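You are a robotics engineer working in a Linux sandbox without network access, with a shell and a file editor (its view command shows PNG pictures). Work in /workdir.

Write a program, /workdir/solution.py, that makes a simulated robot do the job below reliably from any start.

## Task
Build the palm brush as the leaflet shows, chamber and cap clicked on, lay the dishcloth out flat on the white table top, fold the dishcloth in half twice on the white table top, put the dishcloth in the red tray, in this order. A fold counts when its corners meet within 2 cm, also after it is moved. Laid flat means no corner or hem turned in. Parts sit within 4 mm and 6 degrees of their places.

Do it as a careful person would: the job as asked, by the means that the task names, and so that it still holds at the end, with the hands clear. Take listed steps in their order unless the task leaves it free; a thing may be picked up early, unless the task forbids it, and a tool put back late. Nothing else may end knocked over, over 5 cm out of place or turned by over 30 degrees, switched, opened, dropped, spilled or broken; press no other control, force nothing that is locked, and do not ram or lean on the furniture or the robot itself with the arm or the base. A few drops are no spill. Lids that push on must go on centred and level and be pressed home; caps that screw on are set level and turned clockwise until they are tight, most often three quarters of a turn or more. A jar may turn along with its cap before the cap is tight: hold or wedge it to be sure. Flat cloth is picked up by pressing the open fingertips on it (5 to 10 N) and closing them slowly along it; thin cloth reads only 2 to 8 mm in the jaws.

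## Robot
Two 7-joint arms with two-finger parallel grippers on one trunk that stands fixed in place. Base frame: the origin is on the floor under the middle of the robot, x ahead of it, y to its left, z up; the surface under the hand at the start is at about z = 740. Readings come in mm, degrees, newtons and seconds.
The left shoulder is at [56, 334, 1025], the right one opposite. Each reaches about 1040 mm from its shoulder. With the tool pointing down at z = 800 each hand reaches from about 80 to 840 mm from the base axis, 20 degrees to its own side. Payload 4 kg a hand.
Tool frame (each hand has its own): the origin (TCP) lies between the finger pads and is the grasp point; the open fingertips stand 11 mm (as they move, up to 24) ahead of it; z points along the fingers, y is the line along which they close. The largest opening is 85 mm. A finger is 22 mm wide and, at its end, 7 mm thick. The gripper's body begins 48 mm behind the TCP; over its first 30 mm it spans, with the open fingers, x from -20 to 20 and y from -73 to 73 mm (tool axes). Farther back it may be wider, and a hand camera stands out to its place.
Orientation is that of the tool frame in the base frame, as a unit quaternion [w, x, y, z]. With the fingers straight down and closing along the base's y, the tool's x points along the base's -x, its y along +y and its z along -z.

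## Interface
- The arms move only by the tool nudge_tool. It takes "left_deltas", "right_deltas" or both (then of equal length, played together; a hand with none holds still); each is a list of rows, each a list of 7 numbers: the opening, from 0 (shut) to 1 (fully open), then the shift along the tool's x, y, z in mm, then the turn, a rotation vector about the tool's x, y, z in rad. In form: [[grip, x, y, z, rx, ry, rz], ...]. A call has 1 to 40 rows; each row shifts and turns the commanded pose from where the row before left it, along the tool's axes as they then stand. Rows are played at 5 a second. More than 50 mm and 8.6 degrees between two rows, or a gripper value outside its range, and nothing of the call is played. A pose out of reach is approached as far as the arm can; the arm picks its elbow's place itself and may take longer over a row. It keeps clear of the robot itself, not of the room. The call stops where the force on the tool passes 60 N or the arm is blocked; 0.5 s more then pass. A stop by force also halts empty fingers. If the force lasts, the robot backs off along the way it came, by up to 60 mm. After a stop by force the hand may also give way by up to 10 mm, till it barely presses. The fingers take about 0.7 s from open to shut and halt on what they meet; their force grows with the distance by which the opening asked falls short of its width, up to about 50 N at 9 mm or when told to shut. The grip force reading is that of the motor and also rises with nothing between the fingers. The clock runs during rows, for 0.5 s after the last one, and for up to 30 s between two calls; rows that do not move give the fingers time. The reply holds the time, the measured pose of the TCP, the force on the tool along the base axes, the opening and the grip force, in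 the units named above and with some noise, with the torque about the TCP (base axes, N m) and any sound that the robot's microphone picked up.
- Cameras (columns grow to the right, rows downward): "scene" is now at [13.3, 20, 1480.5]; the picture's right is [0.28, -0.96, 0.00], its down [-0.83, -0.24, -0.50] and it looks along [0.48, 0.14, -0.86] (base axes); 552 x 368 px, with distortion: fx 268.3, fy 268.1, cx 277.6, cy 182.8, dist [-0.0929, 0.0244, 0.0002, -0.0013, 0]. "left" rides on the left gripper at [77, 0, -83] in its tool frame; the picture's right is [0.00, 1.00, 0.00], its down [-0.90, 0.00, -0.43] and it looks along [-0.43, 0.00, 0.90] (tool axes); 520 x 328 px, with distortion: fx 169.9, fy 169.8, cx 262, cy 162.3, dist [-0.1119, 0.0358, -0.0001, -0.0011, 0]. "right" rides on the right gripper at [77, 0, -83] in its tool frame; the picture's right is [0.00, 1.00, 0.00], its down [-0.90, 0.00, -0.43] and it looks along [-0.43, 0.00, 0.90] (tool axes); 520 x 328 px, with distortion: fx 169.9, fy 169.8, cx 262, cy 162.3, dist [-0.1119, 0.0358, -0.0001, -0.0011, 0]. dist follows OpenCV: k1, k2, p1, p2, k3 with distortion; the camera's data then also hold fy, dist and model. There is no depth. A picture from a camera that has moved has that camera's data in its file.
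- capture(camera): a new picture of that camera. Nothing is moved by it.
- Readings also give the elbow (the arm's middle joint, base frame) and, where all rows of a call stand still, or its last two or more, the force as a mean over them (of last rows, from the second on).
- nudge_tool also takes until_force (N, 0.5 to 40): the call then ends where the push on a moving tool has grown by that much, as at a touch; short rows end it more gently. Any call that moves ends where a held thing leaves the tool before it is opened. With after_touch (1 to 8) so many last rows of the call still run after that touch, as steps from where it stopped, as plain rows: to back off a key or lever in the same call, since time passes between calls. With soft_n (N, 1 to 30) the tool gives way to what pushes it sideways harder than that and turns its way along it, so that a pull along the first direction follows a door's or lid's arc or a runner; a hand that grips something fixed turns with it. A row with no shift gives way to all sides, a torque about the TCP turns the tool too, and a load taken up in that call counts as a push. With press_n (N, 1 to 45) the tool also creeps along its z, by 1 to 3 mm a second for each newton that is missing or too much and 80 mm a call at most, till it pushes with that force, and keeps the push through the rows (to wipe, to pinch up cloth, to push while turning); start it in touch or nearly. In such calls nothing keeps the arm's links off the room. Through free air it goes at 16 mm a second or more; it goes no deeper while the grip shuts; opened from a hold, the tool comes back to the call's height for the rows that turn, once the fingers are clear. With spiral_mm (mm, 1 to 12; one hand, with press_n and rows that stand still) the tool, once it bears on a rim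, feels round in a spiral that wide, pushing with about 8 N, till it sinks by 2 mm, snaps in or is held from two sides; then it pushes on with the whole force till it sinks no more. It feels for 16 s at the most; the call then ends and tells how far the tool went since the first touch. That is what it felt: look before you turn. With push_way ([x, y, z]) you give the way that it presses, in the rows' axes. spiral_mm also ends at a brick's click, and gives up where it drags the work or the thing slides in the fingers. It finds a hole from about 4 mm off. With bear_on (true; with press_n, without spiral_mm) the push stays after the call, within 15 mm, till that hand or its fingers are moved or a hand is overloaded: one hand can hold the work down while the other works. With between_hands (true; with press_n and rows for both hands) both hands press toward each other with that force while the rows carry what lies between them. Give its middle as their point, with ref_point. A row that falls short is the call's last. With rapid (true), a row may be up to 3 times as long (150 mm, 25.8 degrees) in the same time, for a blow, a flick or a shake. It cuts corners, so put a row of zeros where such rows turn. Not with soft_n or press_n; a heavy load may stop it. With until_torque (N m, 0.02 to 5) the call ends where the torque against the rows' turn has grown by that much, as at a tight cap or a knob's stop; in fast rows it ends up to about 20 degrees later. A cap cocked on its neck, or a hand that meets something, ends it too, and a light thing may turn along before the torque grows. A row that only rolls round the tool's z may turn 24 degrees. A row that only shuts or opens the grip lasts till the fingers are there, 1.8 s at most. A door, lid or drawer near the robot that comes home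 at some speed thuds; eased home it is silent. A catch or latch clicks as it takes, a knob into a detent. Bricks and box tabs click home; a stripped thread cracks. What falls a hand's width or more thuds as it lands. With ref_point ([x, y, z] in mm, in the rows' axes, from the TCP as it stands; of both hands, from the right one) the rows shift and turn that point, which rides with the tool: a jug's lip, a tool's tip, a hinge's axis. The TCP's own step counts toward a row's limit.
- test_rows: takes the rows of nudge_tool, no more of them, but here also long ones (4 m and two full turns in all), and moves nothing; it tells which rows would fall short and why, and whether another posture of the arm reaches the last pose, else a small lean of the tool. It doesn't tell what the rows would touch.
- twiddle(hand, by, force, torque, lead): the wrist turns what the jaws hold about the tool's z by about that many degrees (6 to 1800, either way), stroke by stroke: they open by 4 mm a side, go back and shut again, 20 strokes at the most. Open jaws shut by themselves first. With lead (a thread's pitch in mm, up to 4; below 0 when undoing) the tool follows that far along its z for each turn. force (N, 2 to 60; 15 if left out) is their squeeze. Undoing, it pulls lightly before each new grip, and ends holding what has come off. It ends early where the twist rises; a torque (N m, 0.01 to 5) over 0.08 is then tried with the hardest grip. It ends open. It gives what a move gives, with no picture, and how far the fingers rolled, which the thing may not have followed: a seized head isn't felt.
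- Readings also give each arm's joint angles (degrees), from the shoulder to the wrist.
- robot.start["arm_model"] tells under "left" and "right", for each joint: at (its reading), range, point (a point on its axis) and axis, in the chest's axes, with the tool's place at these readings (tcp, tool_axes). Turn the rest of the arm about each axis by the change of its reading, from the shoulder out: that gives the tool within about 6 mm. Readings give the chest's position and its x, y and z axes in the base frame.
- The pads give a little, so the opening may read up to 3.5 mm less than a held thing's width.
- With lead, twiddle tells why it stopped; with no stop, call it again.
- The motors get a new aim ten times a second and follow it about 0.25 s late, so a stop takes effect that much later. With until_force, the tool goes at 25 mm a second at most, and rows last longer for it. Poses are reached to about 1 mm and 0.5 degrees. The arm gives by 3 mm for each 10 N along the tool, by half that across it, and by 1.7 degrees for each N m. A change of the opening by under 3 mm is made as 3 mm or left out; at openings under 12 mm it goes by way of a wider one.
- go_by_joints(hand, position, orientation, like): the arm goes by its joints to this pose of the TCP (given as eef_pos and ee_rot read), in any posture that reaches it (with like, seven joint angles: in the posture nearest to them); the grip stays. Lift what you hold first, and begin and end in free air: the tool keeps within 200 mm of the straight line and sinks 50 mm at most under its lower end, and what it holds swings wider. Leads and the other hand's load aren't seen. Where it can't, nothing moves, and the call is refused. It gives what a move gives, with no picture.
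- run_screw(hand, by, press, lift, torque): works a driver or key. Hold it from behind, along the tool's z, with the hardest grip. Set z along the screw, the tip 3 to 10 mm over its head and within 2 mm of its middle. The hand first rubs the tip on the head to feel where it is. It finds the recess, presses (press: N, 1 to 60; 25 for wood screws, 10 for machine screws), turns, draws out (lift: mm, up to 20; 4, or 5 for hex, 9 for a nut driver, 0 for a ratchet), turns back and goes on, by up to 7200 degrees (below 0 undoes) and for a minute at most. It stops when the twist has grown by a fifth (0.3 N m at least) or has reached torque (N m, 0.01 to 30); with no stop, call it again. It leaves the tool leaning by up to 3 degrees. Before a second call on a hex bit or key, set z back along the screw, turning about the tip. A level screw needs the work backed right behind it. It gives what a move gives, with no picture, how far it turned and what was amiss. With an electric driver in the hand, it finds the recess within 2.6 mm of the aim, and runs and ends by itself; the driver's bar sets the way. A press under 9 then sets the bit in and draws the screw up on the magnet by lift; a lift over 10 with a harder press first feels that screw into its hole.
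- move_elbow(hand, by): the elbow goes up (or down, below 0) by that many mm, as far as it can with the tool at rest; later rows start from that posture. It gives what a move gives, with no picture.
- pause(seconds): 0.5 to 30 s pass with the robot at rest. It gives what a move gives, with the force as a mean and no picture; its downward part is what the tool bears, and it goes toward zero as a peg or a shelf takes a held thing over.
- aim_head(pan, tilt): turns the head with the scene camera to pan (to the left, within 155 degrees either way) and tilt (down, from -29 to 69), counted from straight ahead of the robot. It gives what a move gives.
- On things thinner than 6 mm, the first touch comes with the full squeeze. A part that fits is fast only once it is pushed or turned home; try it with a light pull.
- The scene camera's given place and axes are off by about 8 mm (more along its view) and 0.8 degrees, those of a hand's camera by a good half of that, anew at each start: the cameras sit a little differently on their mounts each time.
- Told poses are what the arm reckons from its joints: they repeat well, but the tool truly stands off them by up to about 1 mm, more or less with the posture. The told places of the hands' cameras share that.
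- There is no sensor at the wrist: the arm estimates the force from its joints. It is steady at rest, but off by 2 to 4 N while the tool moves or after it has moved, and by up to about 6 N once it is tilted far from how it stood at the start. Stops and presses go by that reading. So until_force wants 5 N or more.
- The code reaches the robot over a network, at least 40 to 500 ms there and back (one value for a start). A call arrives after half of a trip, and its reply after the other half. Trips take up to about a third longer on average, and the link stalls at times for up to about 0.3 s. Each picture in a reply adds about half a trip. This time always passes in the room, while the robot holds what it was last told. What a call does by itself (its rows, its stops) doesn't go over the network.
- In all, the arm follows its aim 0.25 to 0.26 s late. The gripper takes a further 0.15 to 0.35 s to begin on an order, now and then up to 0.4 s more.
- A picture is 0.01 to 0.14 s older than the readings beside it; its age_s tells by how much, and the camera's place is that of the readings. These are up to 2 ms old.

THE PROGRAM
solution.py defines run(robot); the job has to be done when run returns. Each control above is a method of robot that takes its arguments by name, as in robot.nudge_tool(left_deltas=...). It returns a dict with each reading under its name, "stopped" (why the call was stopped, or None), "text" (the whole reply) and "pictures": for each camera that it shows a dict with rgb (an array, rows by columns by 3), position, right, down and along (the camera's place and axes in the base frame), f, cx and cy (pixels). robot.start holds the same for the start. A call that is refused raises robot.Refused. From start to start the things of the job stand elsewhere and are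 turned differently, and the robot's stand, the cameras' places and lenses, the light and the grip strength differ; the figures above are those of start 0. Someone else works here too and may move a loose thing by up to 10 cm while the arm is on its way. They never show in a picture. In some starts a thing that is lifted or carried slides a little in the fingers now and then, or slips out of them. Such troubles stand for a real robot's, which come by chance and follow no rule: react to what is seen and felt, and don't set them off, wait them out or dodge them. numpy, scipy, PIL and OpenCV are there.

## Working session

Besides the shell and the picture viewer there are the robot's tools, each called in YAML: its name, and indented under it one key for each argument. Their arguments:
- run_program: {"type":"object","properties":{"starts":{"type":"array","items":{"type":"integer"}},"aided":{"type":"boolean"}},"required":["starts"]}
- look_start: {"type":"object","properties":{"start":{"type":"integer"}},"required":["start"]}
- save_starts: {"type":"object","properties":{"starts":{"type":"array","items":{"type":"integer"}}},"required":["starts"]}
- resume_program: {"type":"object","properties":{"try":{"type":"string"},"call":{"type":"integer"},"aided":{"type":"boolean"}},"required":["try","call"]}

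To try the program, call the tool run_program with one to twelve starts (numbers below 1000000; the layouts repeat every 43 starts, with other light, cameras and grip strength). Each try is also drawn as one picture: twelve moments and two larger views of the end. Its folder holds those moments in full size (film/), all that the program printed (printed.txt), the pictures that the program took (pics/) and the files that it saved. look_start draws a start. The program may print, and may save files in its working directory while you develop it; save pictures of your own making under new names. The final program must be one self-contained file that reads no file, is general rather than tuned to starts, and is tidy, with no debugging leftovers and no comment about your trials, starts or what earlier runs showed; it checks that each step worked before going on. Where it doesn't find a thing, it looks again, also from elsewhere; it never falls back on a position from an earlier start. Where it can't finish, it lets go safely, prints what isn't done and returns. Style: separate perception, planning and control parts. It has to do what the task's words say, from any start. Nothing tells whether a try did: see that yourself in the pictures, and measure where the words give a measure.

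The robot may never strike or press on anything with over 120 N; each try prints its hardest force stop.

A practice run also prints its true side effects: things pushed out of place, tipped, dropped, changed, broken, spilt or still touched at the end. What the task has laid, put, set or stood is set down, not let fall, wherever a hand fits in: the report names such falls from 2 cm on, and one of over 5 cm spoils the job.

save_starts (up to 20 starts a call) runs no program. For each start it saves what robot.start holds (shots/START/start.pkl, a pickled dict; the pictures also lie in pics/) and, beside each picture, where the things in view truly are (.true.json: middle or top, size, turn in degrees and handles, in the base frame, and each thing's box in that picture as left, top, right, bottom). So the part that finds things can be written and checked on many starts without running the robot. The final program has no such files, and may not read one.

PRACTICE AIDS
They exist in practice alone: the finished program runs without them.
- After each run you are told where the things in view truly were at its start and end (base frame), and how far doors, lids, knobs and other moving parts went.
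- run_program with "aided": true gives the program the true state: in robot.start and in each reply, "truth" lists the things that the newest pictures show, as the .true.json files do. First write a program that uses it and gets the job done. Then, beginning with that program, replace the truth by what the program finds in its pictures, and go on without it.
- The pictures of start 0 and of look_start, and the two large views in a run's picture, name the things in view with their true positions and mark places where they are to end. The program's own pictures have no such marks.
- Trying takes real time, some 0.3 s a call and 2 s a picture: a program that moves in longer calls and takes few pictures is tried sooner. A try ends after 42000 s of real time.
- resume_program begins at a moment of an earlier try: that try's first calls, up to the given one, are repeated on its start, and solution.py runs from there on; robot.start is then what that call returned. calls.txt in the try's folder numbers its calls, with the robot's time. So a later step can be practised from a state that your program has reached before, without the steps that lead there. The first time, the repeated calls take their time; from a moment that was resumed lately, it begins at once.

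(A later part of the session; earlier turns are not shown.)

run_program:
  starts: [61,66,72,74,75,76,77,78,79,80]
  aided: true

```text
start 61: the program ran to its end; ended at 600 s after 319 calls; force stops 0; side effects: none; picture: runs/127_start61/film.png
truly, at the start (base frame, mm): drip dish middle [522.0, 57.0, 756.0], turned 26.0 degrees; drain grid middle [664.0, 95.0, 748.0], turned -6.0 degrees; bristle head middle [565.0, 299.0, 758.0], turned 40.0 degrees; soap chamber middle [681.0, -78.0, 759.0], turned -55.0 degrees; push cap middle [575.0, 177.0, 750.0], turned 73.0 degrees; dishcloth middle [598.0, -283.0, 761.0], its own corners [[552.0, -252.0, 741.0], [571.0, -349.0, 741.0], [671.0, -359.0, 741.0], [627.0, -143.0, 741.0]], 36% lying open; white table top top [610.0, 150.0, 740.0], turned 90.0 degrees; set tray top [354.0, -2.0, 744.0], turned -89.0 degrees; sandal soap middle [455.0, 315.0, 749.0], turned -81.0 degrees; rose soap middle [370.0, 315.0, 749.0], turned -95.0 degrees; sampler box right back ear middle [511.0, 414.0, 741.0], turned to 0.0 degrees (shut 90.0, open 0.0); sampler box right side middle [422.0, 414.0, 741.0], turned to -0.0 degrees (shut 90.0, open 0.0); red tray middle [354.0, -2.0, 754.0], turned -89.0 degrees; sampler box right lid wing middle [598.0, 425.0, 741.0], turned to 0.0 degrees (shut 90.0, open 0.0); sampler box right front ear middle [332.0, 414.0, 741.0], turned to -0.0 degrees (shut 90.0, open 0.0); sampler box back wall middle [511.0, 520.0, 741.0], turned to -0.0 degrees (shut 90.0, open 0.0)
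truly, at the end (base frame, mm): drip dish middle [522.0, 57.0, 756.0], turned 26.0 degrees; bristle head middle [522.0, 57.0, 782.0], turned 16.0 degrees; soap chamber middle [522.0, 57.0, 812.0], turned -37.0 degrees; push cap middle [522.0, 57.0, 835.0], turned 56.0 degrees; dishcloth middle [364.0, 6.0, 749.0], its own corners [[427.0, 70.0, 759.0], [437.0, 76.0, 745.0], [420.0, 77.0, 749.0], [424.0, 75.0, 756.0]], 25% lying open; white table top top [610.0, 150.0, 740.0], turned 90.0 degrees; set tray top [354.0, -2.0, 744.0], turned -89.0 degrees; sampler box left side middle [422.0, 626.0, 741.0], turned to -0.0 degrees (shut 90.0, open 0.0); sampler box left front ear middle [332.0, 626.0, 741.0], turned to -0.0 degrees (shut 90.0, open 0.0); sampler box middle [422.0, 520.0, 741.0], turned -90.0 degrees; sampler box front wall middle [333.0, 520.0, 741.0], turned to -0.0 degrees (shut 90.0, open 0.0); neem soap middle [415.0, 725.0, 749.0], turned -88.0 degrees; sampler box wall top middle [305.0, 520.0, 741.0], turned to -0.0 degrees (shut 90.0, open 0.0); lemon soap middle [330.0, 725.0, 749.0], turned -102.0 degrees; sampler box left back ear middle [511.0, 626.0, 741.0], turned to 0.0 degrees (shut 90.0, open 0.0); sampler box inner wall middle [277.0, 520.0, 741.0], turned to -0.0 degrees (shut 90.0, open 0.0)
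truly, parts that move: sampler box right back ear turns from 90 (shut) to 0 (open) degrees: 0 at the start, 0 to 0 on the way, 0 at the end; sampler box right side turns from 90 (shut) to 0 (open) degrees: -0 at the start, -0 to -0 on the way, -0 at the end; sampler box right lid wing turns from 90 (shut) to 0 (open) degrees: 0 at the start, 0 to 0 on the way, 0 at the end; sampler box right front ear turns from 90 (shut) to 0 (open) degrees: -0 at the start, -0 to -0 on the way, -0 at the end; sampler box back wall turns from 90 (shut) to 0 (open) degrees: -0 at the start, -0 to -0 on the way, -0 at the end; sampler box left side turns from 90 (shut) to 0 (open) degrees: -0 at the start, -0 to -0 on the way, -0 at the end; sampler box left front ear turns from 90 (shut) to 0 (open) degrees: -0 at the start, -0 to -0 on the way, -0 at the end; sampler box front wall turns from 90 (shut) to 0 (open) degrees: -0 at the start, -0 to -0 on the way, -0 at the end

start 66: the program ran to its end; ended at 641 s after 300 calls; force stops 0; side effects: none; picture: runs/127_start66/film.png
truly, at the start (base frame, mm): drip dish middle [570.0, -77.0, 756.0], turned 96.0 degrees; drain grid middle [683.0, -10.0, 748.0], turned 157.0 degrees; bristle head middle [650.0, 172.0, 758.0], turned -26.0 degrees; soap chamber middle [567.0, 78.0, 759.0], turned 17.0 degrees; push cap middle [548.0, 181.0, 750.0], turned -118.0 degrees; dishcloth middle [634.0, -328.0, 756.0], its own corners [[589.0, -314.0, 743.0], [583.0, -408.0, 748.0], [741.0, -388.0, 741.0], [659.0, -200.0, 741.0]], 32% lying open; white table top top [660.0, 100.0, 740.0], turned 90.0 degrees; set tray top [394.0, -11.0, 744.0], turned -91.0 degrees; sandal soap middle [505.0, 265.0, 749.0],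 turned -81.0 degrees; rose soap middle [420.0, 265.0, 749.0], turned -95.0 degrees; red tray middle [394.0, -11.0, 754.0], turned -91.0 degrees; sampler box right back ear middle [561.0, 364.0, 741.0], turned to 0.0 degrees (shut 90.0, open 0.0); sampler box right side middle [472.0, 364.0, 741.0], turned to -0.0 degrees (shut 90.0, open 0.0); sampler box right front ear middle [382.0, 364.0, 741.0], turned to -0.0 degrees (shut 90.0, open 0.0); sampler box right lid wing middle [648.0, 375.0, 741.0], turned to 0.0 degrees (shut 90.0, open 0.0); sampler box back wall middle [561.0, 470.0, 741.0], turned to -0.0 degrees (shut 90.0, open 0.0)
truly, at the end (base frame, mm): drip dish middle [570.0, -77.0, 756.0], turned 96.0 degrees; drain grid middle [572.0, -77.0, 756.0], turned 68.0 degrees; bristle head middle [571.0, -77.0, 782.0], turned 56.0 degrees; soap chamber middle [571.0, -77.0, 812.0], turned 6.0 degrees; push cap middle [571.0, -77.0, 835.0], turned -139.0 degrees; dishcloth middle [399.0, -21.0, 749.0], its own corners [[468.0, 44.0, 750.0], [470.0, 42.0, 745.0], [479.0, 41.0, 747.0], [468.0, 41.0, 748.0]], 26% lying open; white table top top [660.0, 100.0, 740.0], turned 90.0 degrees; set tray top [394.0, -11.0, 744.0], turned -91.0 degrees; sampler box left front ear middle [382.0, 576.0, 741.0], turned to -0.0 degrees (shut 90.0, open 0.0); lemon soap middle [380.0, 675.0, 749.0], turned -102.0 degrees; neem soap middle [465.0, 675.0, 749.0], turned -88.0 degrees; sampler box left side middle [472.0, 576.0, 741.0], turned to -0.0 degrees (shut 90.0, open 0.0); sampler box front wall middle [383.0, 470.0, 741.0], turned to -0.0 degrees (shut 90.0, open 0.0); sampler box wall top middle [355.0, 470.0, 741.0], turned to -0.0 degrees (shut 90.0, open 0.0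); sampler box inner wall middle [327.0, 470.0, 741.0], turned to -0.0 degrees (shut 90.0, open 0.0); sampler box middle [472.0, 470.0, 741.0], turned -90.0 degrees
truly, parts that move: sampler box right back ear turns from 90 (shut) to 0 (open) degrees: 0 at the start, 0 to 0 on the way, 0 at the end; sampler box right side turns from 90 (shut) to 0 (open) degrees: -0 at the start, -0 to -0 on the way, -0 at the end; sampler box right front ear turns from 90 (shut) to 0 (open) degrees: -0 at the start, -0 to -0 on the way, -0 at the end; sampler box right lid wing turns from 90 (shut) to 0 (open) degrees: 0 at the start, 0 to 0 on the way, 0 at the end; sampler box back wall turns from 90 (shut) to 0 (open) degrees: -0 at the start, -0 to -0 on the way, -0 at the end; sampler box left front ear turns from 90 (shut) to 0 (open) degrees: -0 at the start, -0 to -0 on the way, -0 at the end; sampler box left side turns from 90 (shut) to 0 (open) degrees: -0 at the start, -0 to -0 on the way, -0 at the end; sampler box front wall turns from 90 (shut) to 0 (open) degrees: -0 at the start, -0 to -0 on the way, -0 at the end

start 72: the program ran to its end; ended at 546 s after 305 calls; force stops 0; side effects: none; picture: runs/127_start72/film.png
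truly, at the start (base frame, mm): drip dish middle [519.0, 78.0, 756.0], turned -76.0 degrees; drain grid middle [657.0, 192.0, 748.0], turned 64.0 degrees; bristle head middle [525.0, 211.0, 758.0], turned -78.0 degrees; soap chamber middle [697.0, 295.0, 759.0], turned -105.0 degrees; push cap middle [663.0, 17.0, 750.0], turned 42.0 degrees; dishcloth middle [545.0, -290.0, 758.0], its own corners [[470.0, -266.0, 741.0], [529.0, -352.0, 741.0], [639.0, -290.0, 745.0], [550.0, -158.0, 741.0]], 29% lying open; white table top top [610.0, 150.0, 740.0], turned 90.0 degrees; set tray top [341.0, 113.0, 744.0], turned -96.0 degrees; sandal soap middle [455.0, 315.0, 749.0], turned -81.0 degrees; rose soap middle [370.0, 315.0, 749.0], turned -95.0 degrees; red tray middle [341.0, 113.0, 754.0], turned -96.0 degrees; sampler box right back ear middle [511.0, 414.0, 741.0], turned to 0.0 degrees (shut 90.0, open 0.0); sampler box right side middle [422.0, 414.0, 741.0], turned to -0.0 degrees (shut 90.0, open 0.0); sampler box right lid wing middle [598.0, 425.0, 741.0], turned to 0.0 degrees (shut 90.0, open 0.0); sampler box right front ear middle [332.0, 414.0, 741.0], turned to -0.0 degrees (shut 90.0, open 0.0); brush leaflet middle [873.0, -41.0, 873.0], turned -85.0 degrees
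truly, at the end (base frame, mm): drip dish middle [519.0, 78.0, 756.0], turned -76.0 degrees; bristle head middle [518.0, 78.0, 782.0], turned -92.0 degrees; soap chamber middle [518.0, 78.0, 812.0], turned -116.0 degrees; push cap middle [518.0, 78.0, 835.0], turned 116.0 degrees; dishcloth middle [339.0, 122.0, 748.0], its own corners [[415.0, 175.0, 750.0], [416.0, 182.0, 745.0], [423.0, 177.0, 746.0], [412.0, 179.0, 749.0]], 26% lying open; white table top top [610.0, 150.0, 740.0], turned 90.0 degrees; set tray top [341.0, 113.0, 744.0], turned -96.0 degrees; sampler box left side middle [422.0, 626.0, 741.0], turned to -0.0 degrees (shut 90.0, open 0.0); sampler box left front ear middle [332.0, 626.0, 741.0], turned to -0.0 degrees (shut 90.0, open 0.0); sampler box middle [422.0, 520.0, 741.0], turned -90.0 degrees; sampler box front wall middle [333.0, 520.0, 741.0], turned to -0.0 degrees (shut 90.0, open 0.0); neem soap middle [415.0, 725.0, 749.0], turned -88.0 degrees; sampler box wall top middle [305.0, 520.0, 741.0], turned to -0.0 degrees (shut 90.0, open 0.0); lemon soap middle [330.0, 725.0, 749.0], turned -102.0 degrees; sampler box left back ear middle [511.0, 626.0, 741.0], turned to 0.0 degrees (shut 90.0, open 0.0); sampler box inner wall middle [278.0, 520.0, 741.0], turned to -0.0 degrees (shut 90.0, open 0.0)
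truly, parts that move: sampler box right back ear turns from 90 (shut) to 0 (open) degrees: 0 at the start, 0 to 0 on the way, 0 at the end; sampler box right side turns from 90 (shut) to 0 (open) degrees: -0 at the start, -0 to -0 on the way, -0 at the end; sampler box right lid wing turns from 90 (shut) to 0 (open) degrees: 0 at the start, 0 to 0 on the way, 0 at the end; sampler box right front ear turns from 90 (shut) to 0 (open) degrees: -0 at the start, -0 to -0 on the way, -0 at the end; sampler box left side turns from 90 (shut) to 0 (open) degrees: -0 at the start, -0 to -0 on the way, -0 at the end; sampler box left front ear turns from 90 (shut) to 0 (open) degrees: -0 at the start, -0 to -0 on the way, -0 at the end; sampler box front wall turns from 90 (shut) to 0 (open) degrees: -0 at the start, -0 to -0 on the way, -0 at the end; sampler box wall top turns from 90 (shut) to 0 (open) degrees: -0 at the start, -0 to -0 on the way, -0 at the end

start 74: the program ran to its end; ended at 564 s after 291 calls; force stops 0; side effects: none; picture: runs/127_start74/film.png
truly, at the start (base frame, mm): drip dish middle [587.0, 86.0, 756.0], turned 0.0 degrees; drain grid middle [577.0, 191.0, 748.0], turned -119.0 degrees; bristle head middle [696.0, 87.0, 758.0], turned 53.0 degrees; soap chamber middle [610.0, -13.0, 759.0], turned -144.0 degrees; push cap middle [447.0, 219.0, 750.0], turned -142.0 degrees; dishcloth middle [566.0, -274.0, 759.0], its own corners [[537.0, -261.0, 741.0], [533.0, -343.0, 741.0], [664.0, -354.0, 741.0], [664.0, -174.0, 741.0]], 30% lying open; white table top top [610.0, 150.0, 740.0], turned 90.0 degrees; set tray top [406.0, 50.0, 744.0], turned -94.0 degrees; sandal soap middle [455.0, 315.0, 749.0], turned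 -81.0 degrees; red tray middle [406.0, 50.0, 754.0], turned -94.0 degrees; rose soap middle [370.0, 315.0, 749.0], turned -95.0 degrees; sampler box right back ear middle [511.0, 414.0, 741.0], turned to 0.0 degrees (shut 90.0, open 0.0); sampler box right side middle [422.0, 414.0, 741.0], turned to -0.0 degrees (shut 90.0, open 0.0); sampler box right lid wing middle [598.0, 425.0, 741.0], turned to 0.0 degrees (shut 90.0, open 0.0); sampler box right front ear middle [332.0, 414.0, 741.0], turned to -0.0 degrees (shut 90.0, open 0.0); sampler box back wall middle [511.0, 520.0, 741.0], turned to -0.0 degrees (shut 90.0, open 0.0)
truly, at the end (base frame, mm): drip dish middle [588.0, 86.0, 756.0], turned 0.0 degrees; bristle head middle [588.0, 85.0, 782.0], turned 140.0 degrees; soap chamber middle [588.0, 85.0, 812.0], turned -136.0 degrees; push cap middle [588.0, 85.0, 835.0], turned -150.0 degrees; dishcloth middle [415.0, 66.0, 749.0], its own corners [[473.0, 129.0, 768.0], [479.0, 146.0, 752.0], [485.0, 121.0, 777.0], [471.0, 133.0, 765.0]], 26% lying open; white table top top [610.0, 150.0, 740.0], turned 90.0 degrees; set tray top [406.0, 50.0, 744.0], turned -94.0 degrees; sampler box left side middle [422.0, 626.0, 741.0], turned to -0.0 degrees (shut 90.0, open 0.0); sampler box left front ear middle [332.0, 626.0, 741.0], turned to -0.0 degrees (shut 90.0, open 0.0); sampler box middle [422.0, 520.0, 741.0], turned -90.0 degrees; sampler box front wall middle [333.0, 520.0, 741.0], turned to -0.0 degrees (shut 90.0, open 0.0); neem soap middle [415.0, 725.0, 749.0], turned -88.0 degrees; sampler box left back ear middle [511.0, 626.0, 741.0], turned to 0.0 degrees (shut 90.0, open 0.0); sampler box wall top middle [305.0, 520.0, 741.0], turned to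 -0.0 degrees (shut 90.0, open 0.0); lemon soap middle [330.0, 725.0, 749.0], turned -102.0 degrees; sampler box inner wall middle [277.0, 520.0, 741.0], turned to -0.0 degrees (shut 90.0, open 0.0)
truly, parts that move: sampler box right back ear turns from 90 (shut) to 0 (open) degrees: 0 at the start, 0 to 0 on the way, 0 at the end; sampler box right side turns from 90 (shut) to 0 (open) degrees: -0 at the start, -0 to -0 on the way, -0 at the end; sampler box right lid wing turns from 90 (shut) to 0 (open) degrees: 0 at the start, 0 to 0 on the way, 0 at the end; sampler box right front ear turns from 90 (shut) to 0 (open) degrees: -0 at the start, -0 to -0 on the way, -0 at the end; sampler box back wall turns from 90 (shut) to 0 (open) degrees: -0 at the start, -0 to -0 on the way, -0 at the end; sampler box left side turns from 90 (shut) to 0 (open) degrees: -0 at the start, -0 to -0 on the way, -0 at the end; sampler box left front ear turns from 90 (shut) to 0 (open) degrees: -0 at the start, -0 to -0 on the way, -0 at the end; sampler box front wall turns from 90 (shut) to 0 (open) degrees: -0 at the start, -0 to -0 on the way, -0 at the end

start 75: the program ran to its end; ended at 602 s after 291 calls; force stops 0; side effects: none; picture: runs/127_start75/film.png
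truly, at the start (base frame, mm): drip dish middle [617.0, 73.0, 756.0], turned 9.0 degrees; drain grid middle [570.0, 192.0, 748.0], turned -81.0 degrees; bristle head middle [654.0, 310.0, 758.0], turned 176.0 degrees; soap chamber middle [686.0, 416.0, 759.0], turned -136.0 degrees; push cap middle [766.0, 151.0, 750.0], turned 159.0 degrees; dishcloth middle [622.0, -170.0, 760.0], its own corners [[603.0, -132.0, 741.0], [578.0, -220.0, 741.0], [694.0, -279.0, 741.0], [724.0, -73.0, 745.0]], 29% lying open; white table top top [660.0, 250.0, 740.0], turned 90.0 degrees; set tray top [395.0, 193.0, 744.0], turned -81.0 degrees; rose soap middle [420.0, 415.0, 749.0], turned -95.0 degrees; sandal soap middle [505.0, 415.0, 749.0], turned -81.0 degrees; red tray middle [395.0, 193.0, 754.0], turned -81.0 degrees; sampler box right side middle [472.0, 514.0, 741.0], turned to -0.0 degrees (shut 90.0, open 0.0); sampler box right front ear middle [382.0, 514.0, 741.0], turned to -0.0 degrees (shut 90.0, open 0.0); sampler box right back ear middle [561.0, 514.0, 741.0], turned to 0.0 degrees (shut 90.0, open 0.0); brush leaflet middle [907.0, 50.0, 873.0], turned -91.0 degrees
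truly, at the end (base frame, mm): drip dish middle [617.0, 73.0, 756.0], turned 9.0 degrees; bristle head middle [619.0, 73.0, 782.0], turned -102.0 degrees; soap chamber middle [619.0, 73.0, 812.0], turned 116.0 degrees; push cap middle [619.0, 73.0, 835.0], turned 148.0 degrees; dishcloth middle [306.0, -245.0, 744.0], its own corners [[233.0, -189.0, 730.0], [234.0, -181.0, 740.0], [248.0, -176.0, 742.0], [235.0, -185.0, 736.0]], 26% lying open; white table top top [660.0, 250.0, 740.0], turned 90.0 degrees; set tray top [395.0, 193.0, 744.0], turned -81.0 degrees; red tray middle [395.0, 193.0, 754.0], turned -81.0 degrees; sweeper cover middle [630.0, -580.0, 757.0], turned -90.0 degrees
truly, parts that move: sampler box right side turns from 90 (shut) to 0 (open) degrees: -0 at the start, -0 to -0 on the way, -0 at the end; sampler box right front ear turns from 90 (shut) to 0 (open) degrees: -0 at the start, -0 to -0 on the way, -0 at the end; sampler box right back ear turns from 90 (shut) to 0 (open) degrees: 0 at the start, 0 to 0 on the way, 0 at the end; sampler box front wall turns from 90 (shut) to 0 (open) degrees: -0 at the start, -0 to -0 on the way, -0 at the end; sampler box wall top turns from 90 (shut) to 0 (open) degrees: -0 at the start, -0 to -0 on the way, -0 at the end; sampler box inner wall turns from 90 (shut) to 0 (open) degrees: -0 at the start, -0 to -0 on the way, -0 at the end; sampler box left front ear turns from 90 (shut) to 0 (open) degrees: -0 at the start, -0 to -0 on the way, -0 at the end; sampler box left side turns from 90 (shut) to 0 (open) degrees: -0 at the start, -0 to -0 on the way, -0 at the end

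start 76: the program ran to its end; ended at 573 s after 296 calls; force stops 0; side effects: none; picture: runs/127_start76/film.png
truly, at the start (base frame, mm): drip dish middle [702.0, 81.0, 756.0], turned -58.0 degrees; drain grid middle [736.0, 177.0, 748.0], turned -92.0 degrees; bristle head middle [591.0, 330.0, 758.0], turned 3.0 degrees; soap chamber middle [639.0, -54.0, 759.0], turned 85.0 degrees; push cap middle [571.0, 166.0, 750.0], turned 173.0 degrees; dishcloth middle [626.0, -252.0, 760.0], its own corners [[594.0, -224.0, 741.0], [580.0, -310.0, 741.0], [695.0, -331.0, 741.0], [718.0, -142.0, 741.0]], 32% lying open; white table top top [660.0, 150.0, 740.0], turned 90.0 degrees; set tray top [407.0, 75.0, 744.0], turned -97.0 degrees; sandal soap middle [505.0, 315.0, 749.0], turned -81.0 degrees; rose soap middle [420.0, 315.0, 749.0], turned -95.0 degrees; sampler box right side middle [472.0, 414.0, 741.0], turned to -0.0 degrees (shut 90.0, open 0.0); sampler box right front ear middle [382.0, 414.0, 741.0], turned to -0.0 degrees (shut 90.0, open 0.0); sampler box right back ear middle [561.0, 414.0, 741.0], turned to 0.0 degrees (shut 90.0, open 0.0); red tray middle [407.0, 75.0, 754.0], turned -97.0 degrees; sampler box right lid wing middle [648.0, 425.0, 741.0], turned to 0.0 degrees (shut 90.0, open 0.0); sampler box middle [472.0, 520.0, 741.0], turned -90.0 degrees
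truly, at the end (base frame, mm): drip dish middle [702.0, 81.0, 756.0], turned -58.0 degrees; bristle head middle [701.0, 80.0, 782.0], turned -18.0 degrees; soap chamber middle [701.0, 80.0, 812.0], turned 97.0 degrees; push cap middle [701.0, 80.0, 835.0], turned 155.0 degrees; dishcloth middle [411.0, 80.0, 749.0], its own corners [[485.0, 126.0, 752.0], [495.0, 138.0, 745.0], [479.0, 141.0, 747.0], [484.0, 129.0, 751.0]], 26% lying open; white table top top [660.0, 150.0, 740.0], turned 90.0 degrees; set tray top [407.0, 75.0, 744.0], turned -97.0 degrees; sampler box left front ear middle [382.0, 626.0, 741.0], turned to -0.0 degrees (shut 90.0, open 0.0); sampler box front wall middle [383.0, 520.0, 741.0], turned to -0.0 degrees (shut 90.0, open 0.0); sampler box left side middle [472.0, 626.0, 741.0], turned to -0.0 degrees (shut 90.0, open 0.0); sampler box wall top middle [355.0, 520.0, 741.0], turned to -0.0 degrees (shut 90.0, open 0.0); sampler box inner wall middle [327.0, 520.0, 741.0], turned to -0.0 degrees (shut 90.0, open 0.0); lemon soap middle [380.0, 725.0, 749.0], turned -102.0 degrees; sampler box middle [472.0, 520.0, 741.0], turned -90.0 degrees; neem soap middle [465.0, 725.0, 749.0], turned -88.0 degrees; sampler box left back ear middle [561.0, 626.0, 741.0], turned to 0.0 degrees (shut 90.0, open 0.0)
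truly, parts that move: sampler box right side turns from 90 (shut) to 0 (open) degrees: -0 at the start, -0 to -0 on the way, -0 at the end; sampler box right front ear turns from 90 (shut) to 0 (open) degrees: -0 at the start, -0 to -0 on the way, -0 at the end; sampler box right back ear turns from 90 (shut) to 0 (open) degrees: 0 at the start, 0 to 0 on the way, 0 at the end; sampler box right lid wing turns from 90 (shut) to 0 (open) degrees: 0 at the start, 0 to 0 on the way, 0 at the end; sampler box left front ear turns from 90 (shut) to 0 (open) degrees: -0 at the start, -0 to -0 on the way, -0 at the end; sampler box front wall turns from 90 (shut) to 0 (open) degrees: -0 at the start, -0 to -0 on the way, -0 at the end; sampler box left side turns from 90 (shut) to 0 (open) degrees: -0 at the start, -0 to -0 on the way, -0 at the end; sampler box wall top turns from 90 (shut) to 0 (open) degrees: -0 at the start, -0 to -0 on the way, -0 at the end

start 77: the program ran to its end; ended at 649 s after 289 calls; force stops 0; side effects: none; picture: runs/127_start77/film.png
truly, at the start (base frame, mm): drip dish middle [546.0, -6.0, 756.0], turned 88.0 degrees; drain grid middle [693.0, 129.0, 748.0], turned 95.0 degrees; bristle head middle [686.0, 250.0, 758.0], turned -152.0 degrees; soap chamber middle [545.0, 94.0, 759.0], turned -130.0 degrees; push cap middle [626.0, 26.0, 750.0], turned 2.0 degrees; dishcloth middle [599.0, -263.0, 756.0], its own corners [[555.0, -245.0, 741.0], [562.0, -331.0, 741.0], [720.0, -361.0, 741.0], [664.0, -131.0, 741.0]], 40% lying open; white table top top [610.0, 150.0, 740.0], turned 90.0 degrees; set tray top [365.0, 42.0, 744.0], turned -74.0 degrees; sandal soap middle [455.0, 315.0, 749.0], turned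 -81.0 degrees; rose soap middle [370.0, 315.0, 749.0], turned -95.0 degrees; sampler box right back ear middle [511.0, 414.0, 741.0], turned to 0.0 degrees (shut 90.0, open 0.0); sampler box right side middle [422.0, 414.0, 741.0], turned to -0.0 degrees (shut 90.0, open 0.0); sampler box right lid wing middle [598.0, 425.0, 741.0], turned to 0.0 degrees (shut 90.0, open 0.0); red tray middle [365.0, 42.0, 754.0], turned -74.0 degrees; sampler box right front ear middle [332.0, 414.0, 741.0], turned to -0.0 degrees (shut 90.0, open 0.0); sampler box back wall middle [511.0, 520.0, 741.0], turned to -0.0 degrees (shut 90.0, open 0.0)
truly, at the end (base frame, mm): drip dish middle [546.0, -6.0, 756.0], turned 88.0 degrees; drain grid middle [547.0, -5.0, 756.0], turned -161.0 degrees; bristle head middle [546.0, -6.0, 782.0], turned -75.0 degrees; soap chamber middle [546.0, -6.0, 812.0], turned -139.0 degrees; push cap middle [546.0, -6.0, 835.0], turned 5.0 degrees; dishcloth middle [364.0, 47.0, 749.0], its own corners [[412.0, 123.0, 753.0], [412.0, 138.0, 746.0], [398.0, 134.0, 750.0], [406.0, 125.0, 755.0]], 26% lying open; white table top top [610.0, 150.0, 740.0], turned 90.0 degrees; set tray top [365.0, 42.0, 744.0], turned -74.0 degrees; sampler box left side middle [422.0, 626.0, 741.0], turned to -0.0 degrees (shut 90.0, open 0.0); sampler box left front ear middle [332.0, 626.0, 741.0], turned to -0.0 degrees (shut 90.0, open 0.0); sampler box middle [422.0, 520.0, 741.0], turned -90.0 degrees; sampler box front wall middle [333.0, 520.0, 741.0], turned to -0.0 degrees (shut 90.0, open 0.0); neem soap middle [415.0, 725.0, 749.0], turned -88.0 degrees; sampler box wall top middle [305.0, 520.0, 741.0], turned to -0.0 degrees (shut 90.0, open 0.0); sampler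 box left back ear middle [511.0, 626.0, 741.0], turned to 0.0 degrees (shut 90.0, open 0.0); lemon soap middle [330.0, 725.0, 749.0], turned -102.0 degrees
truly, parts that move: sampler box right back ear turns from 90 (shut) to 0 (open) degrees: 0 at the start, 0 to 0 on the way, 0 at the end; sampler box right side turns from 90 (shut) to 0 (open) degrees: -0 at the start, -0 to -0 on the way, -0 at the end; sampler box right lid wing turns from 90 (shut) to 0 (open) degrees: 0 at the start, 0 to 0 on the way, 0 at the end; sampler box right front ear turns from 90 (shut) to 0 (open) degrees: -0 at the start, -0 to -0 on the way, -0 at the end; sampler box back wall turns from 90 (shut) to 0 (open) degrees: -0 at the start, -0 to -0 on the way, -0 at the end; sampler box left side turns from 90 (shut) to 0 (open) degrees: -0 at the start, -0 to -0 on the way, -0 at the end; sampler box left front ear turns from 90 (shut) to 0 (open) degrees: -0 at the start, -0 to -0 on the way, -0 at the end; sampler box front wall turns from 90 (shut) to 0 (open) degrees: -0 at the start, -0 to -0 on the way, -0 at the end

start 78: the program ran to its end; ended at 550 s after 290 calls; force stops 0; side effects: none; picture: runs/127_start78/film.png
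truly, at the start (base frame, mm): drip dish middle [672.0, -49.0, 756.0], turned -160.0 degrees; drain grid middle [692.0, 298.0, 748.0], turned -43.0 degrees; bristle head middle [601.0, 72.0, 758.0], turned -9.0 degrees; soap chamber middle [618.0, 199.0, 759.0], turned 11.0 degrees; push cap middle [716.0, 190.0, 750.0], turned -155.0 degrees; dishcloth middle [649.0, -274.0, 756.0], its own corners [[613.0, -258.0, 741.0], [603.0, -340.0, 741.0], [763.0, -385.0, 741.0], [665.0, -139.0, 741.0]], 40% lying open; white table top top [660.0, 150.0, 740.0], turned 90.0 degrees; set tray top [396.0, 39.0, 744.0], turned -100.0 degrees; rose soap middle [420.0, 315.0, 749.0], turned -95.0 degrees; red tray middle [396.0, 39.0, 754.0], turned -100.0 degrees; sandal soap middle [505.0, 315.0, 749.0], turned -81.0 degrees; sampler box right front ear middle [382.0, 414.0, 741.0], turned to -0.0 degrees (shut 90.0, open 0.0); sampler box right side middle [472.0, 414.0, 741.0], turned to -0.0 degrees (shut 90.0, open 0.0); sampler box right back ear middle [561.0, 414.0, 741.0], turned to 0.0 degrees (shut 90.0, open 0.0)
truly, at the end (base frame, mm): drip dish middle [672.0, -49.0, 756.0], turned -160.0 degrees; bristle head middle [673.0, -49.0, 782.0], turned -22.0 degrees; soap chamber middle [673.0, -49.0, 812.0], turned -8.0 degrees; push cap middle [673.0, -49.0, 835.0], turned -174.0 degrees; dishcloth middle [402.0, 28.0, 749.0], its own corners [[476.0, 87.0, 758.0], [485.0, 75.0, 745.0], [471.0, 80.0, 747.0], [474.0, 82.0, 749.0]], 25% lying open; white table top top [660.0, 150.0, 740.0], turned 90.0 degrees; set tray top [396.0, 39.0, 744.0], turned -100.0 degrees; sampler box left front ear middle [382.0, 626.0, 741.0], turned to -0.0 degrees (shut 90.0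, open 0.0); sampler box front wall middle [383.0, 520.0, 741.0], turned to -0.0 degrees (shut 90.0, open 0.0); sampler box wall top middle [355.0, 520.0, 741.0], turned to -0.0 degrees (shut 90.0, open 0.0); sampler box left side middle [472.0, 626.0, 741.0], turned to -0.0 degrees (shut 90.0, open 0.0); sampler box inner wall middle [327.0, 520.0, 741.0], turned to -0.0 degrees (shut 90.0, open 0.0); lemon soap middle [380.0, 725.0, 749.0], turned -102.0 degrees; sampler box middle [472.0, 520.0, 741.0], turned -90.0 degrees; neem soap middle [465.0, 725.0, 749.0], turned -88.0 degrees; sampler box left back ear middle [561.0, 626.0, 741.0], turned to 0.0 degrees (shut 90.0, open 0.0)
truly, parts that move: sampler box right front ear turns from 90 (shut) to 0 (open) degrees: -0 at the start, -0 to -0 on the way, -0 at the end; sampler box right side turns from 90 (shut) to 0 (open) degrees: -0 at the start, -0 to -0 on the way, -0 at the end; sampler box right back ear turns from 90 (shut) to 0 (open) degrees: 0 at the start, 0 to 0 on the way, 0 at the end; sampler box left front ear turns from 90 (shut) to 0 (open) degrees: -0 at the start, -0 to -0 on the way, -0 at the end; sampler box front wall turns from 90 (shut) to 0 (open) degrees: -0 at the start, -0 to -0 on the way, -0 at the end; sampler box left side turns from 90 (shut) to 0 (open) degrees: -0 at the start, -0 to -0 on the way, -0 at the end; sampler box wall top turns from 90 (shut) to 0 (open) degrees: -0 at the start, -0 to -0 on the way, -0 at the end; sampler box inner wall turns from 90 (shut) to 0 (open) degrees: -0 at the start, -0 to -0 on the way, -0 at the end

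start 79: the program ran to its end; ended at 596 s after 286 calls; force stops 0; side effects: none; picture: runs/127_start79/film.png
truly, at the start (base frame, mm): drip dish middle [550.0, -2.0, 756.0], turned -112.0 degrees; drain grid middle [558.0, 276.0, 748.0], turned 143.0 degrees; bristle head middle [702.0, -66.0, 758.0], turned -53.0 degrees; soap chamber middle [605.0, 177.0, 759.0], turned -60.0 degrees; push cap middle [722.0, 135.0, 750.0], turned -124.0 degrees; dishcloth middle [583.0, -299.0, 758.0], its own corners [[531.0, -246.0, 741.0], [541.0, -351.0, 741.0], [665.0, -371.0, 741.0], [682.0, -178.0, 741.0]], 39% lying open; white table top top [610.0, 150.0, 740.0], turned 90.0 degrees; set tray top [342.0, 11.0, 744.0], turned -92.0 degrees; sandal soap middle [455.0, 315.0, 749.0], turned -81.0 degrees; rose soap middle [370.0, 315.0, 749.0], turned -95.0 degrees; sampler box right back ear middle [511.0, 414.0, 741.0], turned to 0.0 degrees (shut 90.0, open 0.0); sampler box right side middle [422.0, 414.0, 741.0], turned to -0.0 degrees (shut 90.0, open 0.0); sampler box right lid wing middle [598.0, 425.0, 741.0], turned to 0.0 degrees (shut 90.0, open 0.0); red tray middle [342.0, 11.0, 754.0], turned -92.0 degrees; sampler box right front ear middle [332.0, 414.0, 741.0], turned to -0.0 degrees (shut 90.0, open 0.0); sampler box back wall middle [511.0, 520.0, 741.0], turned to -0.0 degrees (shut 90.0, open 0.0)
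truly, at the end (base frame, mm): drip dish middle [551.0, -2.0, 756.0], turned -112.0 degrees; drain grid middle [550.0, -2.0, 756.0], turned 115.0 degrees; bristle head middle [552.0, -2.0, 782.0], turned -131.0 degrees; soap chamber middle [552.0, -2.0, 812.0], turned -77.0 degrees; push cap middle [552.0, -2.0, 835.0], turned -141.0 degrees; dishcloth middle [346.0, 23.0, 748.0], its own corners [[418.0, 81.0, 749.0], [417.0, 97.0, 745.0], [420.0, 96.0, 747.0], [415.0, 85.0, 749.0]], 26% lying open; white table top top [610.0, 150.0, 740.0], turned 90.0 degrees; set tray top [342.0, 11.0, 744.0], turned -92.0 degrees; sampler box left side middle [422.0, 626.0, 741.0], turned to -0.0 degrees (shut 90.0, open 0.0); sampler box left front ear middle [332.0, 626.0, 741.0], turned to -0.0 degrees (shut 90.0, open 0.0); sampler box middle [422.0, 520.0, 741.0], turned -90.0 degrees; sampler box front wall middle [333.0, 520.0, 741.0], turned to -0.0 degrees (shut 90.0, open 0.0); neem soap middle [415.0, 725.0, 749.0], turned -88.0 degrees; sampler box wall top middle [305.0, 520.0, 741.0], turned to -0.0 degrees (shut 90.0, open 0.0); lemon soap middle [330.0, 725.0, 749.0], turned -102.0 degrees; sampler box left back ear middle [511.0, 626.0, 741.0], turned to 0.0 degrees (shut 90.0, open 0.0)
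truly, parts that move: sampler box right back ear turns from 90 (shut) to 0 (open) degrees: 0 at the start, 0 to 0 on the way, 0 at the end; sampler box right side turns from 90 (shut) to 0 (open) degrees: -0 at the start, -0 to -0 on the way, -0 at the end; sampler box right lid wing turns from 90 (shut) to 0 (open) degrees: 0 at the start, 0 to 0 on the way, 0 at the end; sampler box right front ear turns from 90 (shut) to 0 (open) degrees: -0 at the start, -0 to -0 on the way, -0 at the end; sampler box back wall turns from 90 (shut) to 0 (open) degrees: -0 at the start, -0 to -0 on the way, -0 at the end; sampler box left side turns from 90 (shut) to 0 (open) degrees: -0 at the start, -0 to -0 on the way, -0 at the end; sampler box left front ear turns from 90 (shut) to 0 (open) degrees: -0 at the start, -0 to -0 on the way, -0 at the end; sampler box front wall turns from 90 (shut) to 0 (open) degrees: -0 at the start, -0 to -0 on the way, -0 at the end

start 80: the program ran to its end; ended at 623 s after 283 calls; force stops 0; side effects: none; picture: runs/127_start80/film.png
truly, at the start (base frame, mm): drip dish middle [638.0, -42.0, 756.0], turned 0.0 degrees; drain grid middle [689.0, 268.0, 748.0], turned 94.0 degrees; bristle head middle [630.0, 132.0, 758.0], turned 149.0 degrees; soap chamber middle [561.0, 266.0, 759.0], turned -68.0 degrees; push cap middle [647.0, 48.0, 750.0], turned -38.0 degrees; dishcloth middle [633.0, -224.0, 758.0], its own corners [[614.0, -194.0, 741.0], [594.0, -275.0, 741.0], [705.0, -325.0, 741.0], [727.0, -123.0, 741.0]], 34% lying open; white table top top [660.0, 200.0, 740.0], turned 90.0 degrees; set tray top [398.0, 61.0, 744.0], turned -98.0 degrees; sandal soap middle [505.0, 365.0, 749.0], turned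 -81.0 degrees; rose soap middle [420.0, 365.0, 749.0], turned -95.0 degrees; sampler box right back ear middle [561.0, 464.0, 741.0], turned to 0.0 degrees (shut 90.0, open 0.0); sampler box right side middle [472.0, 464.0, 741.0], turned to -0.0 degrees (shut 90.0, open 0.0); red tray middle [398.0, 61.0, 754.0], turned -98.0 degrees; sampler box right lid wing middle [648.0, 475.0, 741.0], turned to 0.0 degrees (shut 90.0, open 0.0); sampler box right front ear middle [382.0, 464.0, 741.0], turned to -0.0 degrees (shut 90.0, open 0.0); sampler box back wall middle [561.0, 570.0, 741.0], turned to -0.0 degrees (shut 90.0, open 0.0)
truly, at the end (base frame, mm): drip dish middle [638.0, -42.0, 756.0], turned 0.0 degrees; bristle head middle [639.0, -43.0, 782.0], turned 135.0 degrees; soap chamber middle [639.0, -43.0, 812.0], turned -94.0 degrees; push cap middle [639.0, -43.0, 835.0], turned -45.0 degrees; dishcloth middle [399.0, 71.0, 748.0], its own corners [[474.0, 127.0, 754.0], [478.0, 130.0, 745.0], [482.0, 128.0, 746.0], [475.0, 129.0, 749.0]], 26% lying open; white table top top [660.0, 200.0, 740.0], turned 90.0 degrees; set tray top [398.0, 61.0, 744.0], turned -98.0 degrees; sampler box front wall middle [383.0, 570.0, 741.0], turned to -0.0 degrees (shut 90.0, open 0.0); sampler box wall top middle [355.0, 570.0, 741.0], turned to -0.0 degrees (shut 90.0, open 0.0); sampler box inner wall middle [327.0, 570.0, 741.0], turned to -0.0 degrees (shut 90.0, open 0.0); sampler box left front ear middle [382.0, 676.0, 741.0], turned to -0.0 degrees (shut 90.0, open 0.0); sampler box middle [472.0, 570.0, 741.0], turned -90.0 degrees; sampler box left side middle [472.0, 676.0, 741.0], turned to -0.0 degrees (shut 90.0, open 0.0); sampler box right front ear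 middle [382.0, 464.0, 741.0], turned to -0.0 degrees (shut 90.0, open 0.0); sampler box right side middle [472.0, 464.0, 741.0], turned to -0.0 degrees (shut 90.0, open 0.0); lemon soap middle [380.0, 775.0, 749.0], turned -102.0 degrees
truly, parts that move: sampler box right back ear turns from 90 (shut) to 0 (open) degrees: 0 at the start, 0 to 0 on the way, 0 at the end; sampler box right side turns from 90 (shut) to 0 (open) degrees: -0 at the start, -0 to -0 on the way, -0 at the end; sampler box right lid wing turns from 90 (shut) to 0 (open) degrees: 0 at the start, 0 to 0 on the way, 0 at the end; sampler box right front ear turns from 90 (shut) to 0 (open) degrees: -0 at the start, -0 to -0 on the way, -0 at the end; sampler box back wall turns from 90 (shut) to 0 (open) degrees: -0 at the start, -0 to -0 on the way, -0 at the end; sampler box front wall turns from 90 (shut) to 0 (open) degrees: -0 at the start, -0 to -0 on the way, -0 at the end; sampler box wall top turns from 90 (shut) to 0 (open) degrees: -0 at the start, -0 to -0 on the way, -0 at the end; sampler box inner wall turns from 90 (shut) to 0 (open) degrees: -0 at the start, -0 to -0 on the way, -0 at the end
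```

```bash
cd /workdir; tools/sm 127
```

```text
127_start61 596s [c59 fit the bristle head: the bristle head slipped out of the fingers] [c121 fit the push cap: the fingers missed the push cap] B2.2/835 c169:0.4>sp c190:0.95>sp c206:0.98>sm c219:1.0>F1 c235:g8>F2 c242:g8>F2 c249:g9>F2 c271:S17>t c278:S11>t c285:S10>T c292:S12>T c316:S18>None [c318 The job is done.] 
127_start66 636s B1.0/835 c151:0.34>sp d c158:0.59>sp c176:0.99>sm c189:1.0>F1 c204:g10>F2 c212:g11>F2 c219:g11>F2 c226:g11>F2 c251:S10>t c259:S12>t c266:S16>T c273:S15>T c297:S12>None [c299 The job is done.] 
127_start72 542s [c61 fit the bristle head: the bristle head did not go in] B1.0/835 c158:0.33>sp d c166:0.71>sp c183:1.0>sm c196:0.99>F1 c212:g11>F2 c219:g11>F2 c226:g11>F2 c249:S12>t c256:S12>t c263:S12>T c270:S12>T c277:S13>T c301:S12>None [c304 The job is done.] 
127_start74 560s B1.4/835 c150:0.35>sp d c157:0.6>sp c174:1.0>sm c187:1.0>F1 c203:g8>F2 c210:g8>F2 c217:g8>F2 c240:S13>t c247:S33>t c254:S34>T c261:S33>T c287:S36>None [c290 The job is done.] 
127_start75 601s B2.0/835 c146:0.32>sp d c153:0.55>sp c172:0.99>sm c185:1.0>F1 c200:g8>F2 c207:g9>F2 c214:g9>F2 c239:S17>t c246:S18>t c254:S19>T c261:S23>T [c261 dishcloth: there is no room to slide the cloth] c266:S23>T [c266 dishcloth: there is no room to slide the cloth] c271:S23>T [c271 dishcloth: there is no room to slide the cloth] c276:S23>T [c276 dishcloth: there is no room to slide the cloth] c281:S23>T [c281 dishcloth: there is no room to slide the cloth] c286:S23>T [c286 dishcloth: there is no room to slide the cloth] c291:S23>T [c291 stopped] 
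127_start76 568s B2.2/835 c142:0.41>sp d c149:0.62>sp c168:0.98>sm c181:0.99>F1 c197:g9>F2 c204:g8>F2 c211:g8>F2 c234:S15>t c242:S14>t c249:S15>T c256:S18>T c282:S17>None [c295 The job is done.] 
127_start77 643s B0.0/835 c151:0.43>sp c171:0.98>sm c184:1.0>F1 c200:g8>F2 c207:g8>F2 c214:g8>F2 c237:S19>t c244:S19>t c251:S20>T c258:S22>T c285:S18>None [c288 The job is done.] 
127_start78 546s B1.0/835 c153:0.43>sp c173:0.98>sm c186:0.99>F1 c201:g9>F2 c208:g10>F2 c215:g10>F2 c238:S13>t c245:S10>t c253:S10>T c260:S13>T c286:S20>None [c289 The job is done.] 
127_start79 591s B1.0/835 c154:0.45>sp c171:0.99>sm c184:0.99>F1 c200:g8>F2 c207:g9>F2 c214:g9>F2 c237:S9>t c244:S11>t c251:S14>T c258:S16>T c282:S17>None [c285 The job is done.] 
127_start80 618s B1.4/835 c141:0.36>sp d c148:0.55>sp c166:0.97>sm c179:0.99>F1 c195:g5>F2 c202:g5>F2 c209:g5>F2 c231:S9>t c238:S9>t c246:S9>T c253:S11>T c279:S11>None [c282 The job is done.] 
```

```bash
cd /workdir; for d in runs/127_*; do echo ${d##*_}; grep "fold_again" $d/log.txt | tail -1 | cut -d' ' -f8-10,13 | cut -c1-100;  grep -E "faces" $d/log.txt | cut -d' ' -f7- | cut -c1-100; grep -E "SEEN.*SPREAD" $d/log.txt | grep -v " spread$" | sed -n '1p;2p;3p;$p' | cut -d' ' -f2,3,7,9-13,16 | cut -c1-110; grep landed $d/log.txt | cut -d' ' -f6-;  done
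```

```text
start61
gaps [-7,-3,5] [7,0,-2] [147,275,146,274]
w2.5 f43 w2.5 f44 like 0.98 over [25. 25.] pulled [0. 0.]
w4.4 f30 w4.0 f44 like 0.83 over [22. 27.] pulled [ 2. -6.]
c271 v59 23 17 c0(0,0,z1) c3(-6,-2,z6) c2(-5,-3,z8) c1(-4,-2,z17) [150,135,147,142]
c278 v61 21 11 c0(0,0,z1) c3(-3,6,z4) c2(-4,10,z5) c1(-5,5,z10) [131,151,139,153]
c285 v63 20 10 c0(0,0,z1) c3(4,3,z3) c2(7,2,z5) c1(2,5,z10) [145,144,149,134]
c316 v74 27 18 c1(0,0,z5) c2(-17,1,z9) c3(-13,-1,z16) c0(-10,-6,z19) [137,145,149,144]
landed S15 0(61,52,40) 3(53,58,41) 2(49,60,37) 1(61,57,42) w4.8 4.4
start66
gaps [-9,0,5] [9,1,-6] [145,275,145,278]
w2.3 f31 w2.3 f43 like 0.98 over [26. 23.] pulled [-1.  1.]
w4.4 f32 w4.4 f43 like 0.81 over [25. 22.] pulled [ -4. -10.]
c251 v57 22 10 c0(0,0,z1) c2(1,-1,z2) c3(-8,-1,z2) c1(-7,-3,z8) [151,149,145,149]
c259 v59 22 12 c0(0,0,z1) c2(-2,-1,z2) c3(-1,9,z2) c1(-5,8,z8) [150,152,138,155]
c266 v61 22 16 c0(0,0,z1) c2(0,2,z2) c3(9,0,z2) c1(13,6,z8) [146,149,151,153]
c297 v72 28 12 c1(0,0,z5) c2(9,-1,z7) c3(-2,-1,z8) c0(-2,2,z10) [143,151,146,144]
landed S18 0(65,51,29) 3(56,58,29) 2(63,58,34) 1(52,64,33) w4.4 4.4
start72
gaps [-9,-1,2] [11,1,1] [140,279,146,278]
w2.4 f48 w2.4 f48 like 0.96 over [24. 20.] pulled [-5.  4.]
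w4.0 f42 w4.0 f31 like 0.79 over [28. 18.] pulled [ 1. -6.]
c249 v57 25 12 c0(0,0,z1) c3(-9,-1,z2) c2(3,0,z4) c1(-5,1,z7) [144,155,147,147]
c256 v59 26 12 c0(0,0,z1) c3(-1,9,z2) c2(0,-3,z4) c1(-1,6,z7) [148,154,133,152]
c263 v61 24 12 c0(0,0,z1) c3(9,1,z2) c2(-3,1,z4) c1(8,1,z7) [143,147,146,156]
c301 v74 21 12 c1(0,0,z5) c2(7,-5,z6) c3(-4,-3,z9) c0(-1,-7,z10) [143,150,147,147]
landed S14 0(64,54,37) 3(53,61,36) 2(62,60,42) 1(54,64,38) w4.4 4.0
start74
gaps [-6,-1,5] [7,2,-2] [142,277,148,274]
w2.3 f50 w2.3 f31 like 0.97 over [23. 24.] pulled [0. 1.]
w3.4 f51 w3.0 f42 like 0.83 over [23. 26.] pulled [2. 0.]
c240 v55 25 13 c0(0,0,z3) c2(-1,2,z7) c3(-6,-2,z8) c1(-1,4,z15) [145,152,146,144]
c247 v57 23 33 c0(0,0,z1) c3(-3,5,z4) c2(23,-10,z7) c1(-1,5,z23) [142,151,146,148]
c254 v59 22 34 c0(0,0,z2) c3(6,2,z5) c2(-11,-23,z8) c1(5,3,z22) [145,153,138,149]
c287 v70 37 36 c1(0,0,z12) c3(-8,-13,z25) c0(-6,-17,z28) c2(6,-25,z37) [148,156,149,148]
landed S36 0(60,56,38) 3(51,63,39) 2(69,54,39) 1(44,77,50) w4.2 3.0
start75
gaps [-6,-1,7] [8,1,-5] [144,275,149,273]
w2.4 f36 w2.4 f44 like 0.97 over [24. 27.] pulled [-2.  0.]
c239 v57 24 17 c0(0,0,z1) c3(-4,-2,z6) c2(-10,-8,z7) c1(-8,-4,z15) [149,152,148,138]
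c246 v59 20 18 c0(0,0,z1) c3(-2,4,z4) c2(-8,16,z5) c1(-4,6,z8) [147,150,139,153]
c254 v61 19 19 c0(0,0,z1) c2(17,9,z4) c3(4,2,z4) c1(6,5,z7) [144,139,153,153]
c291 v75 18 23 c0(0,0,z-10) c3(2,4,z-4) c1(1,8,z0) c2(15,13,z2) [142,114,152,125]
start76
gaps [-6,-1,5] [7,2,-1] [145,275,145,274]
w2.5 f38 w2.5 f38 like 0.97 over [25. 26.] pulled [-1.  0.]
w4.3 f31 w4.3 f30 like 0.83 over [23. 27.] pulled [ 3. -4.]
c234 v54 24 15 c0(0,0,z2) c3(-5,-2,z6) c2(-6,-1,z11) c1(-5,0,z16) [145,151,146,140]
c242 v56 22 14 c0(0,0,z2) c3(-3,5,z5) c2(-2,11,z11) c1(-4,6,z14) [142,149,137,152]
c249 v58 19 15 c0(0,0,z2) c3(4,3,z5) c2(10,5,z12) c1(4,7,z13) [143,142,146,152]
c282 v69 24 17 c1(0,0,z5) c2(-16,3,z7) c3(-11,-9,z11) c0(-10,-12,z12) [149,144,146,153]
landed S23 0(66,53,31) 3(58,62,33) 2(49,68,36) 1(61,66,40) w4.7 4.3
start77
gaps [-7,-3,2] [7,1,0] [145,275,147,274]
w2.8 f30 w2.4 f38 like 0.99 over [26. 25.] pulled [0. 0.]
w4.0 f31 w3.2 f38 like 0.85 over [20. 20.] pulled [ 1. -2.]
c237 v53 21 19 c0(0,0,z4) c3(-6,-3,z5) c2(-10,-8,z14) c1(-8,-6,z20) [155,151,147,141]
c244 v55 19 19 c0(0,0,z3) c3(-3,6,z3) c2(-11,14,z10) c1(-11,10,z14) [146,151,137,164]
c251 v57 18 20 c0(0,0,z3) c3(7,3,z3) c2(15,11,z10) c1(11,11,z14) [141,139,156,150]
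c285 v68 26 18 c1(0,0,z6) c2(-14,-4,z10) c0(0,-15,z13) c3(-6,-13,z15) [152,143,150,151]
landed S23 0(62,58,32) 3(52,63,32) 2(42,69,32) 1(46,72,38) w4.8 3.6
start78
gaps [-9,-3,3] [6,1,1] [147,275,149,271]
w2.3 f42 w2.3 f42 like 0.97 over [25. 23.] pulled [-2.  0.]
w4.3 f36 w4.3 f36 like 0.80 over [22. 26.] pulled [-3. -9.]
c238 v53 23 13 c0(0,0,z4) c3(-7,-2,z8) c2(-3,5,z13) c1(-4,5,z15) [145,136,148,146]
c245 v55 21 10 c0(0,0,z4) c3(-3,7,z4) c1(2,4,z8) c2(0,9,z8) [130,153,141,152]
c253 v57 21 10 c0(0,0,z5) c3(7,2,z5) c2(9,-3,z9) c1(3,0,z10) [147,147,142,135]
c286 v68 29 20 c1(0,0,z5) c2(-14,5,z7) c3(-11,7,z9) c0(-9,12,z18) [150,148,148,136]
landed S13 0(64,50,37) 3(54,57,36) 2(53,57,34) 1(62,54,36) w4.9 5.2
start79
gaps [-8,-3,1] [8,2,-3] [143,281,148,272]
w2.8 f33 w2.4 f35 like 0.96 over [25. 25.] pulled [-1.  1.]
w4.0 f34 w4.4 f33 like 0.86 over [24. 25.] pulled [2. 0.]
c237 v53 24 9 c0(0,0,z1) c3(-6,-3,z2) c2(-3,-8,z3) c1(-5,-3,z8) [157,156,149,143]
c244 v55 22 11 c0(0,0,z1) c3(-2,7,z2) c2(-8,4,z3) c1(-4,7,z8) [148,154,134,162]
c251 v57 19 14 c0(0,0,z1) c3(7,3,z2) c2(4,8,z3) c1(10,6,z8) [146,146,161,155]
c282 v68 24 17 c1(0,0,z5) c2(3,-1,z7) c0(1,-16,z9) c3(-2,-12,z9) [152,150,146,149]
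landed S18 0(65,56,33) 3(55,62,35) 2(56,66,41) 1(53,67,39) w4.4 4.4
start80
gaps [-1,-1,3] [5,2,0] [145,277,148,279]
w2.4 f41 w2.4 f49 like 0.97 over [24. 20.] pulled [-2.  0.]
w4.0 f43 w4.0 f48 like 0.85 over [23. 26.] pulled [ 1. -4.]
c231 v55 23 9 c0(0,0,z2) c3(-1,-1,z4) c2(7,1,z8) c1(2,1,z9) [144,152,148,143]
c238 v57 23 9 c0(0,0,z2) c3(-2,0,z3) c2(0,-7,z7) c1(-1,-1,z8) [148,156,147,151]
c246 v59 17 9 c0(0,0,z2) c3(1,1,z3) c2(-7,0,z7) c1(0,1,z8) [150,153,150,154]
c279 v70 20 11 c1(0,0,z5) c2(4,-2,z6) c3(-3,-1,z9) c0(-4,-3,z14) [143,151,151,145]
landed S8 0(59,60,39) 3(56,64,41) 2(62,63,43) 1(56,67,41) w4.3 4.3
```

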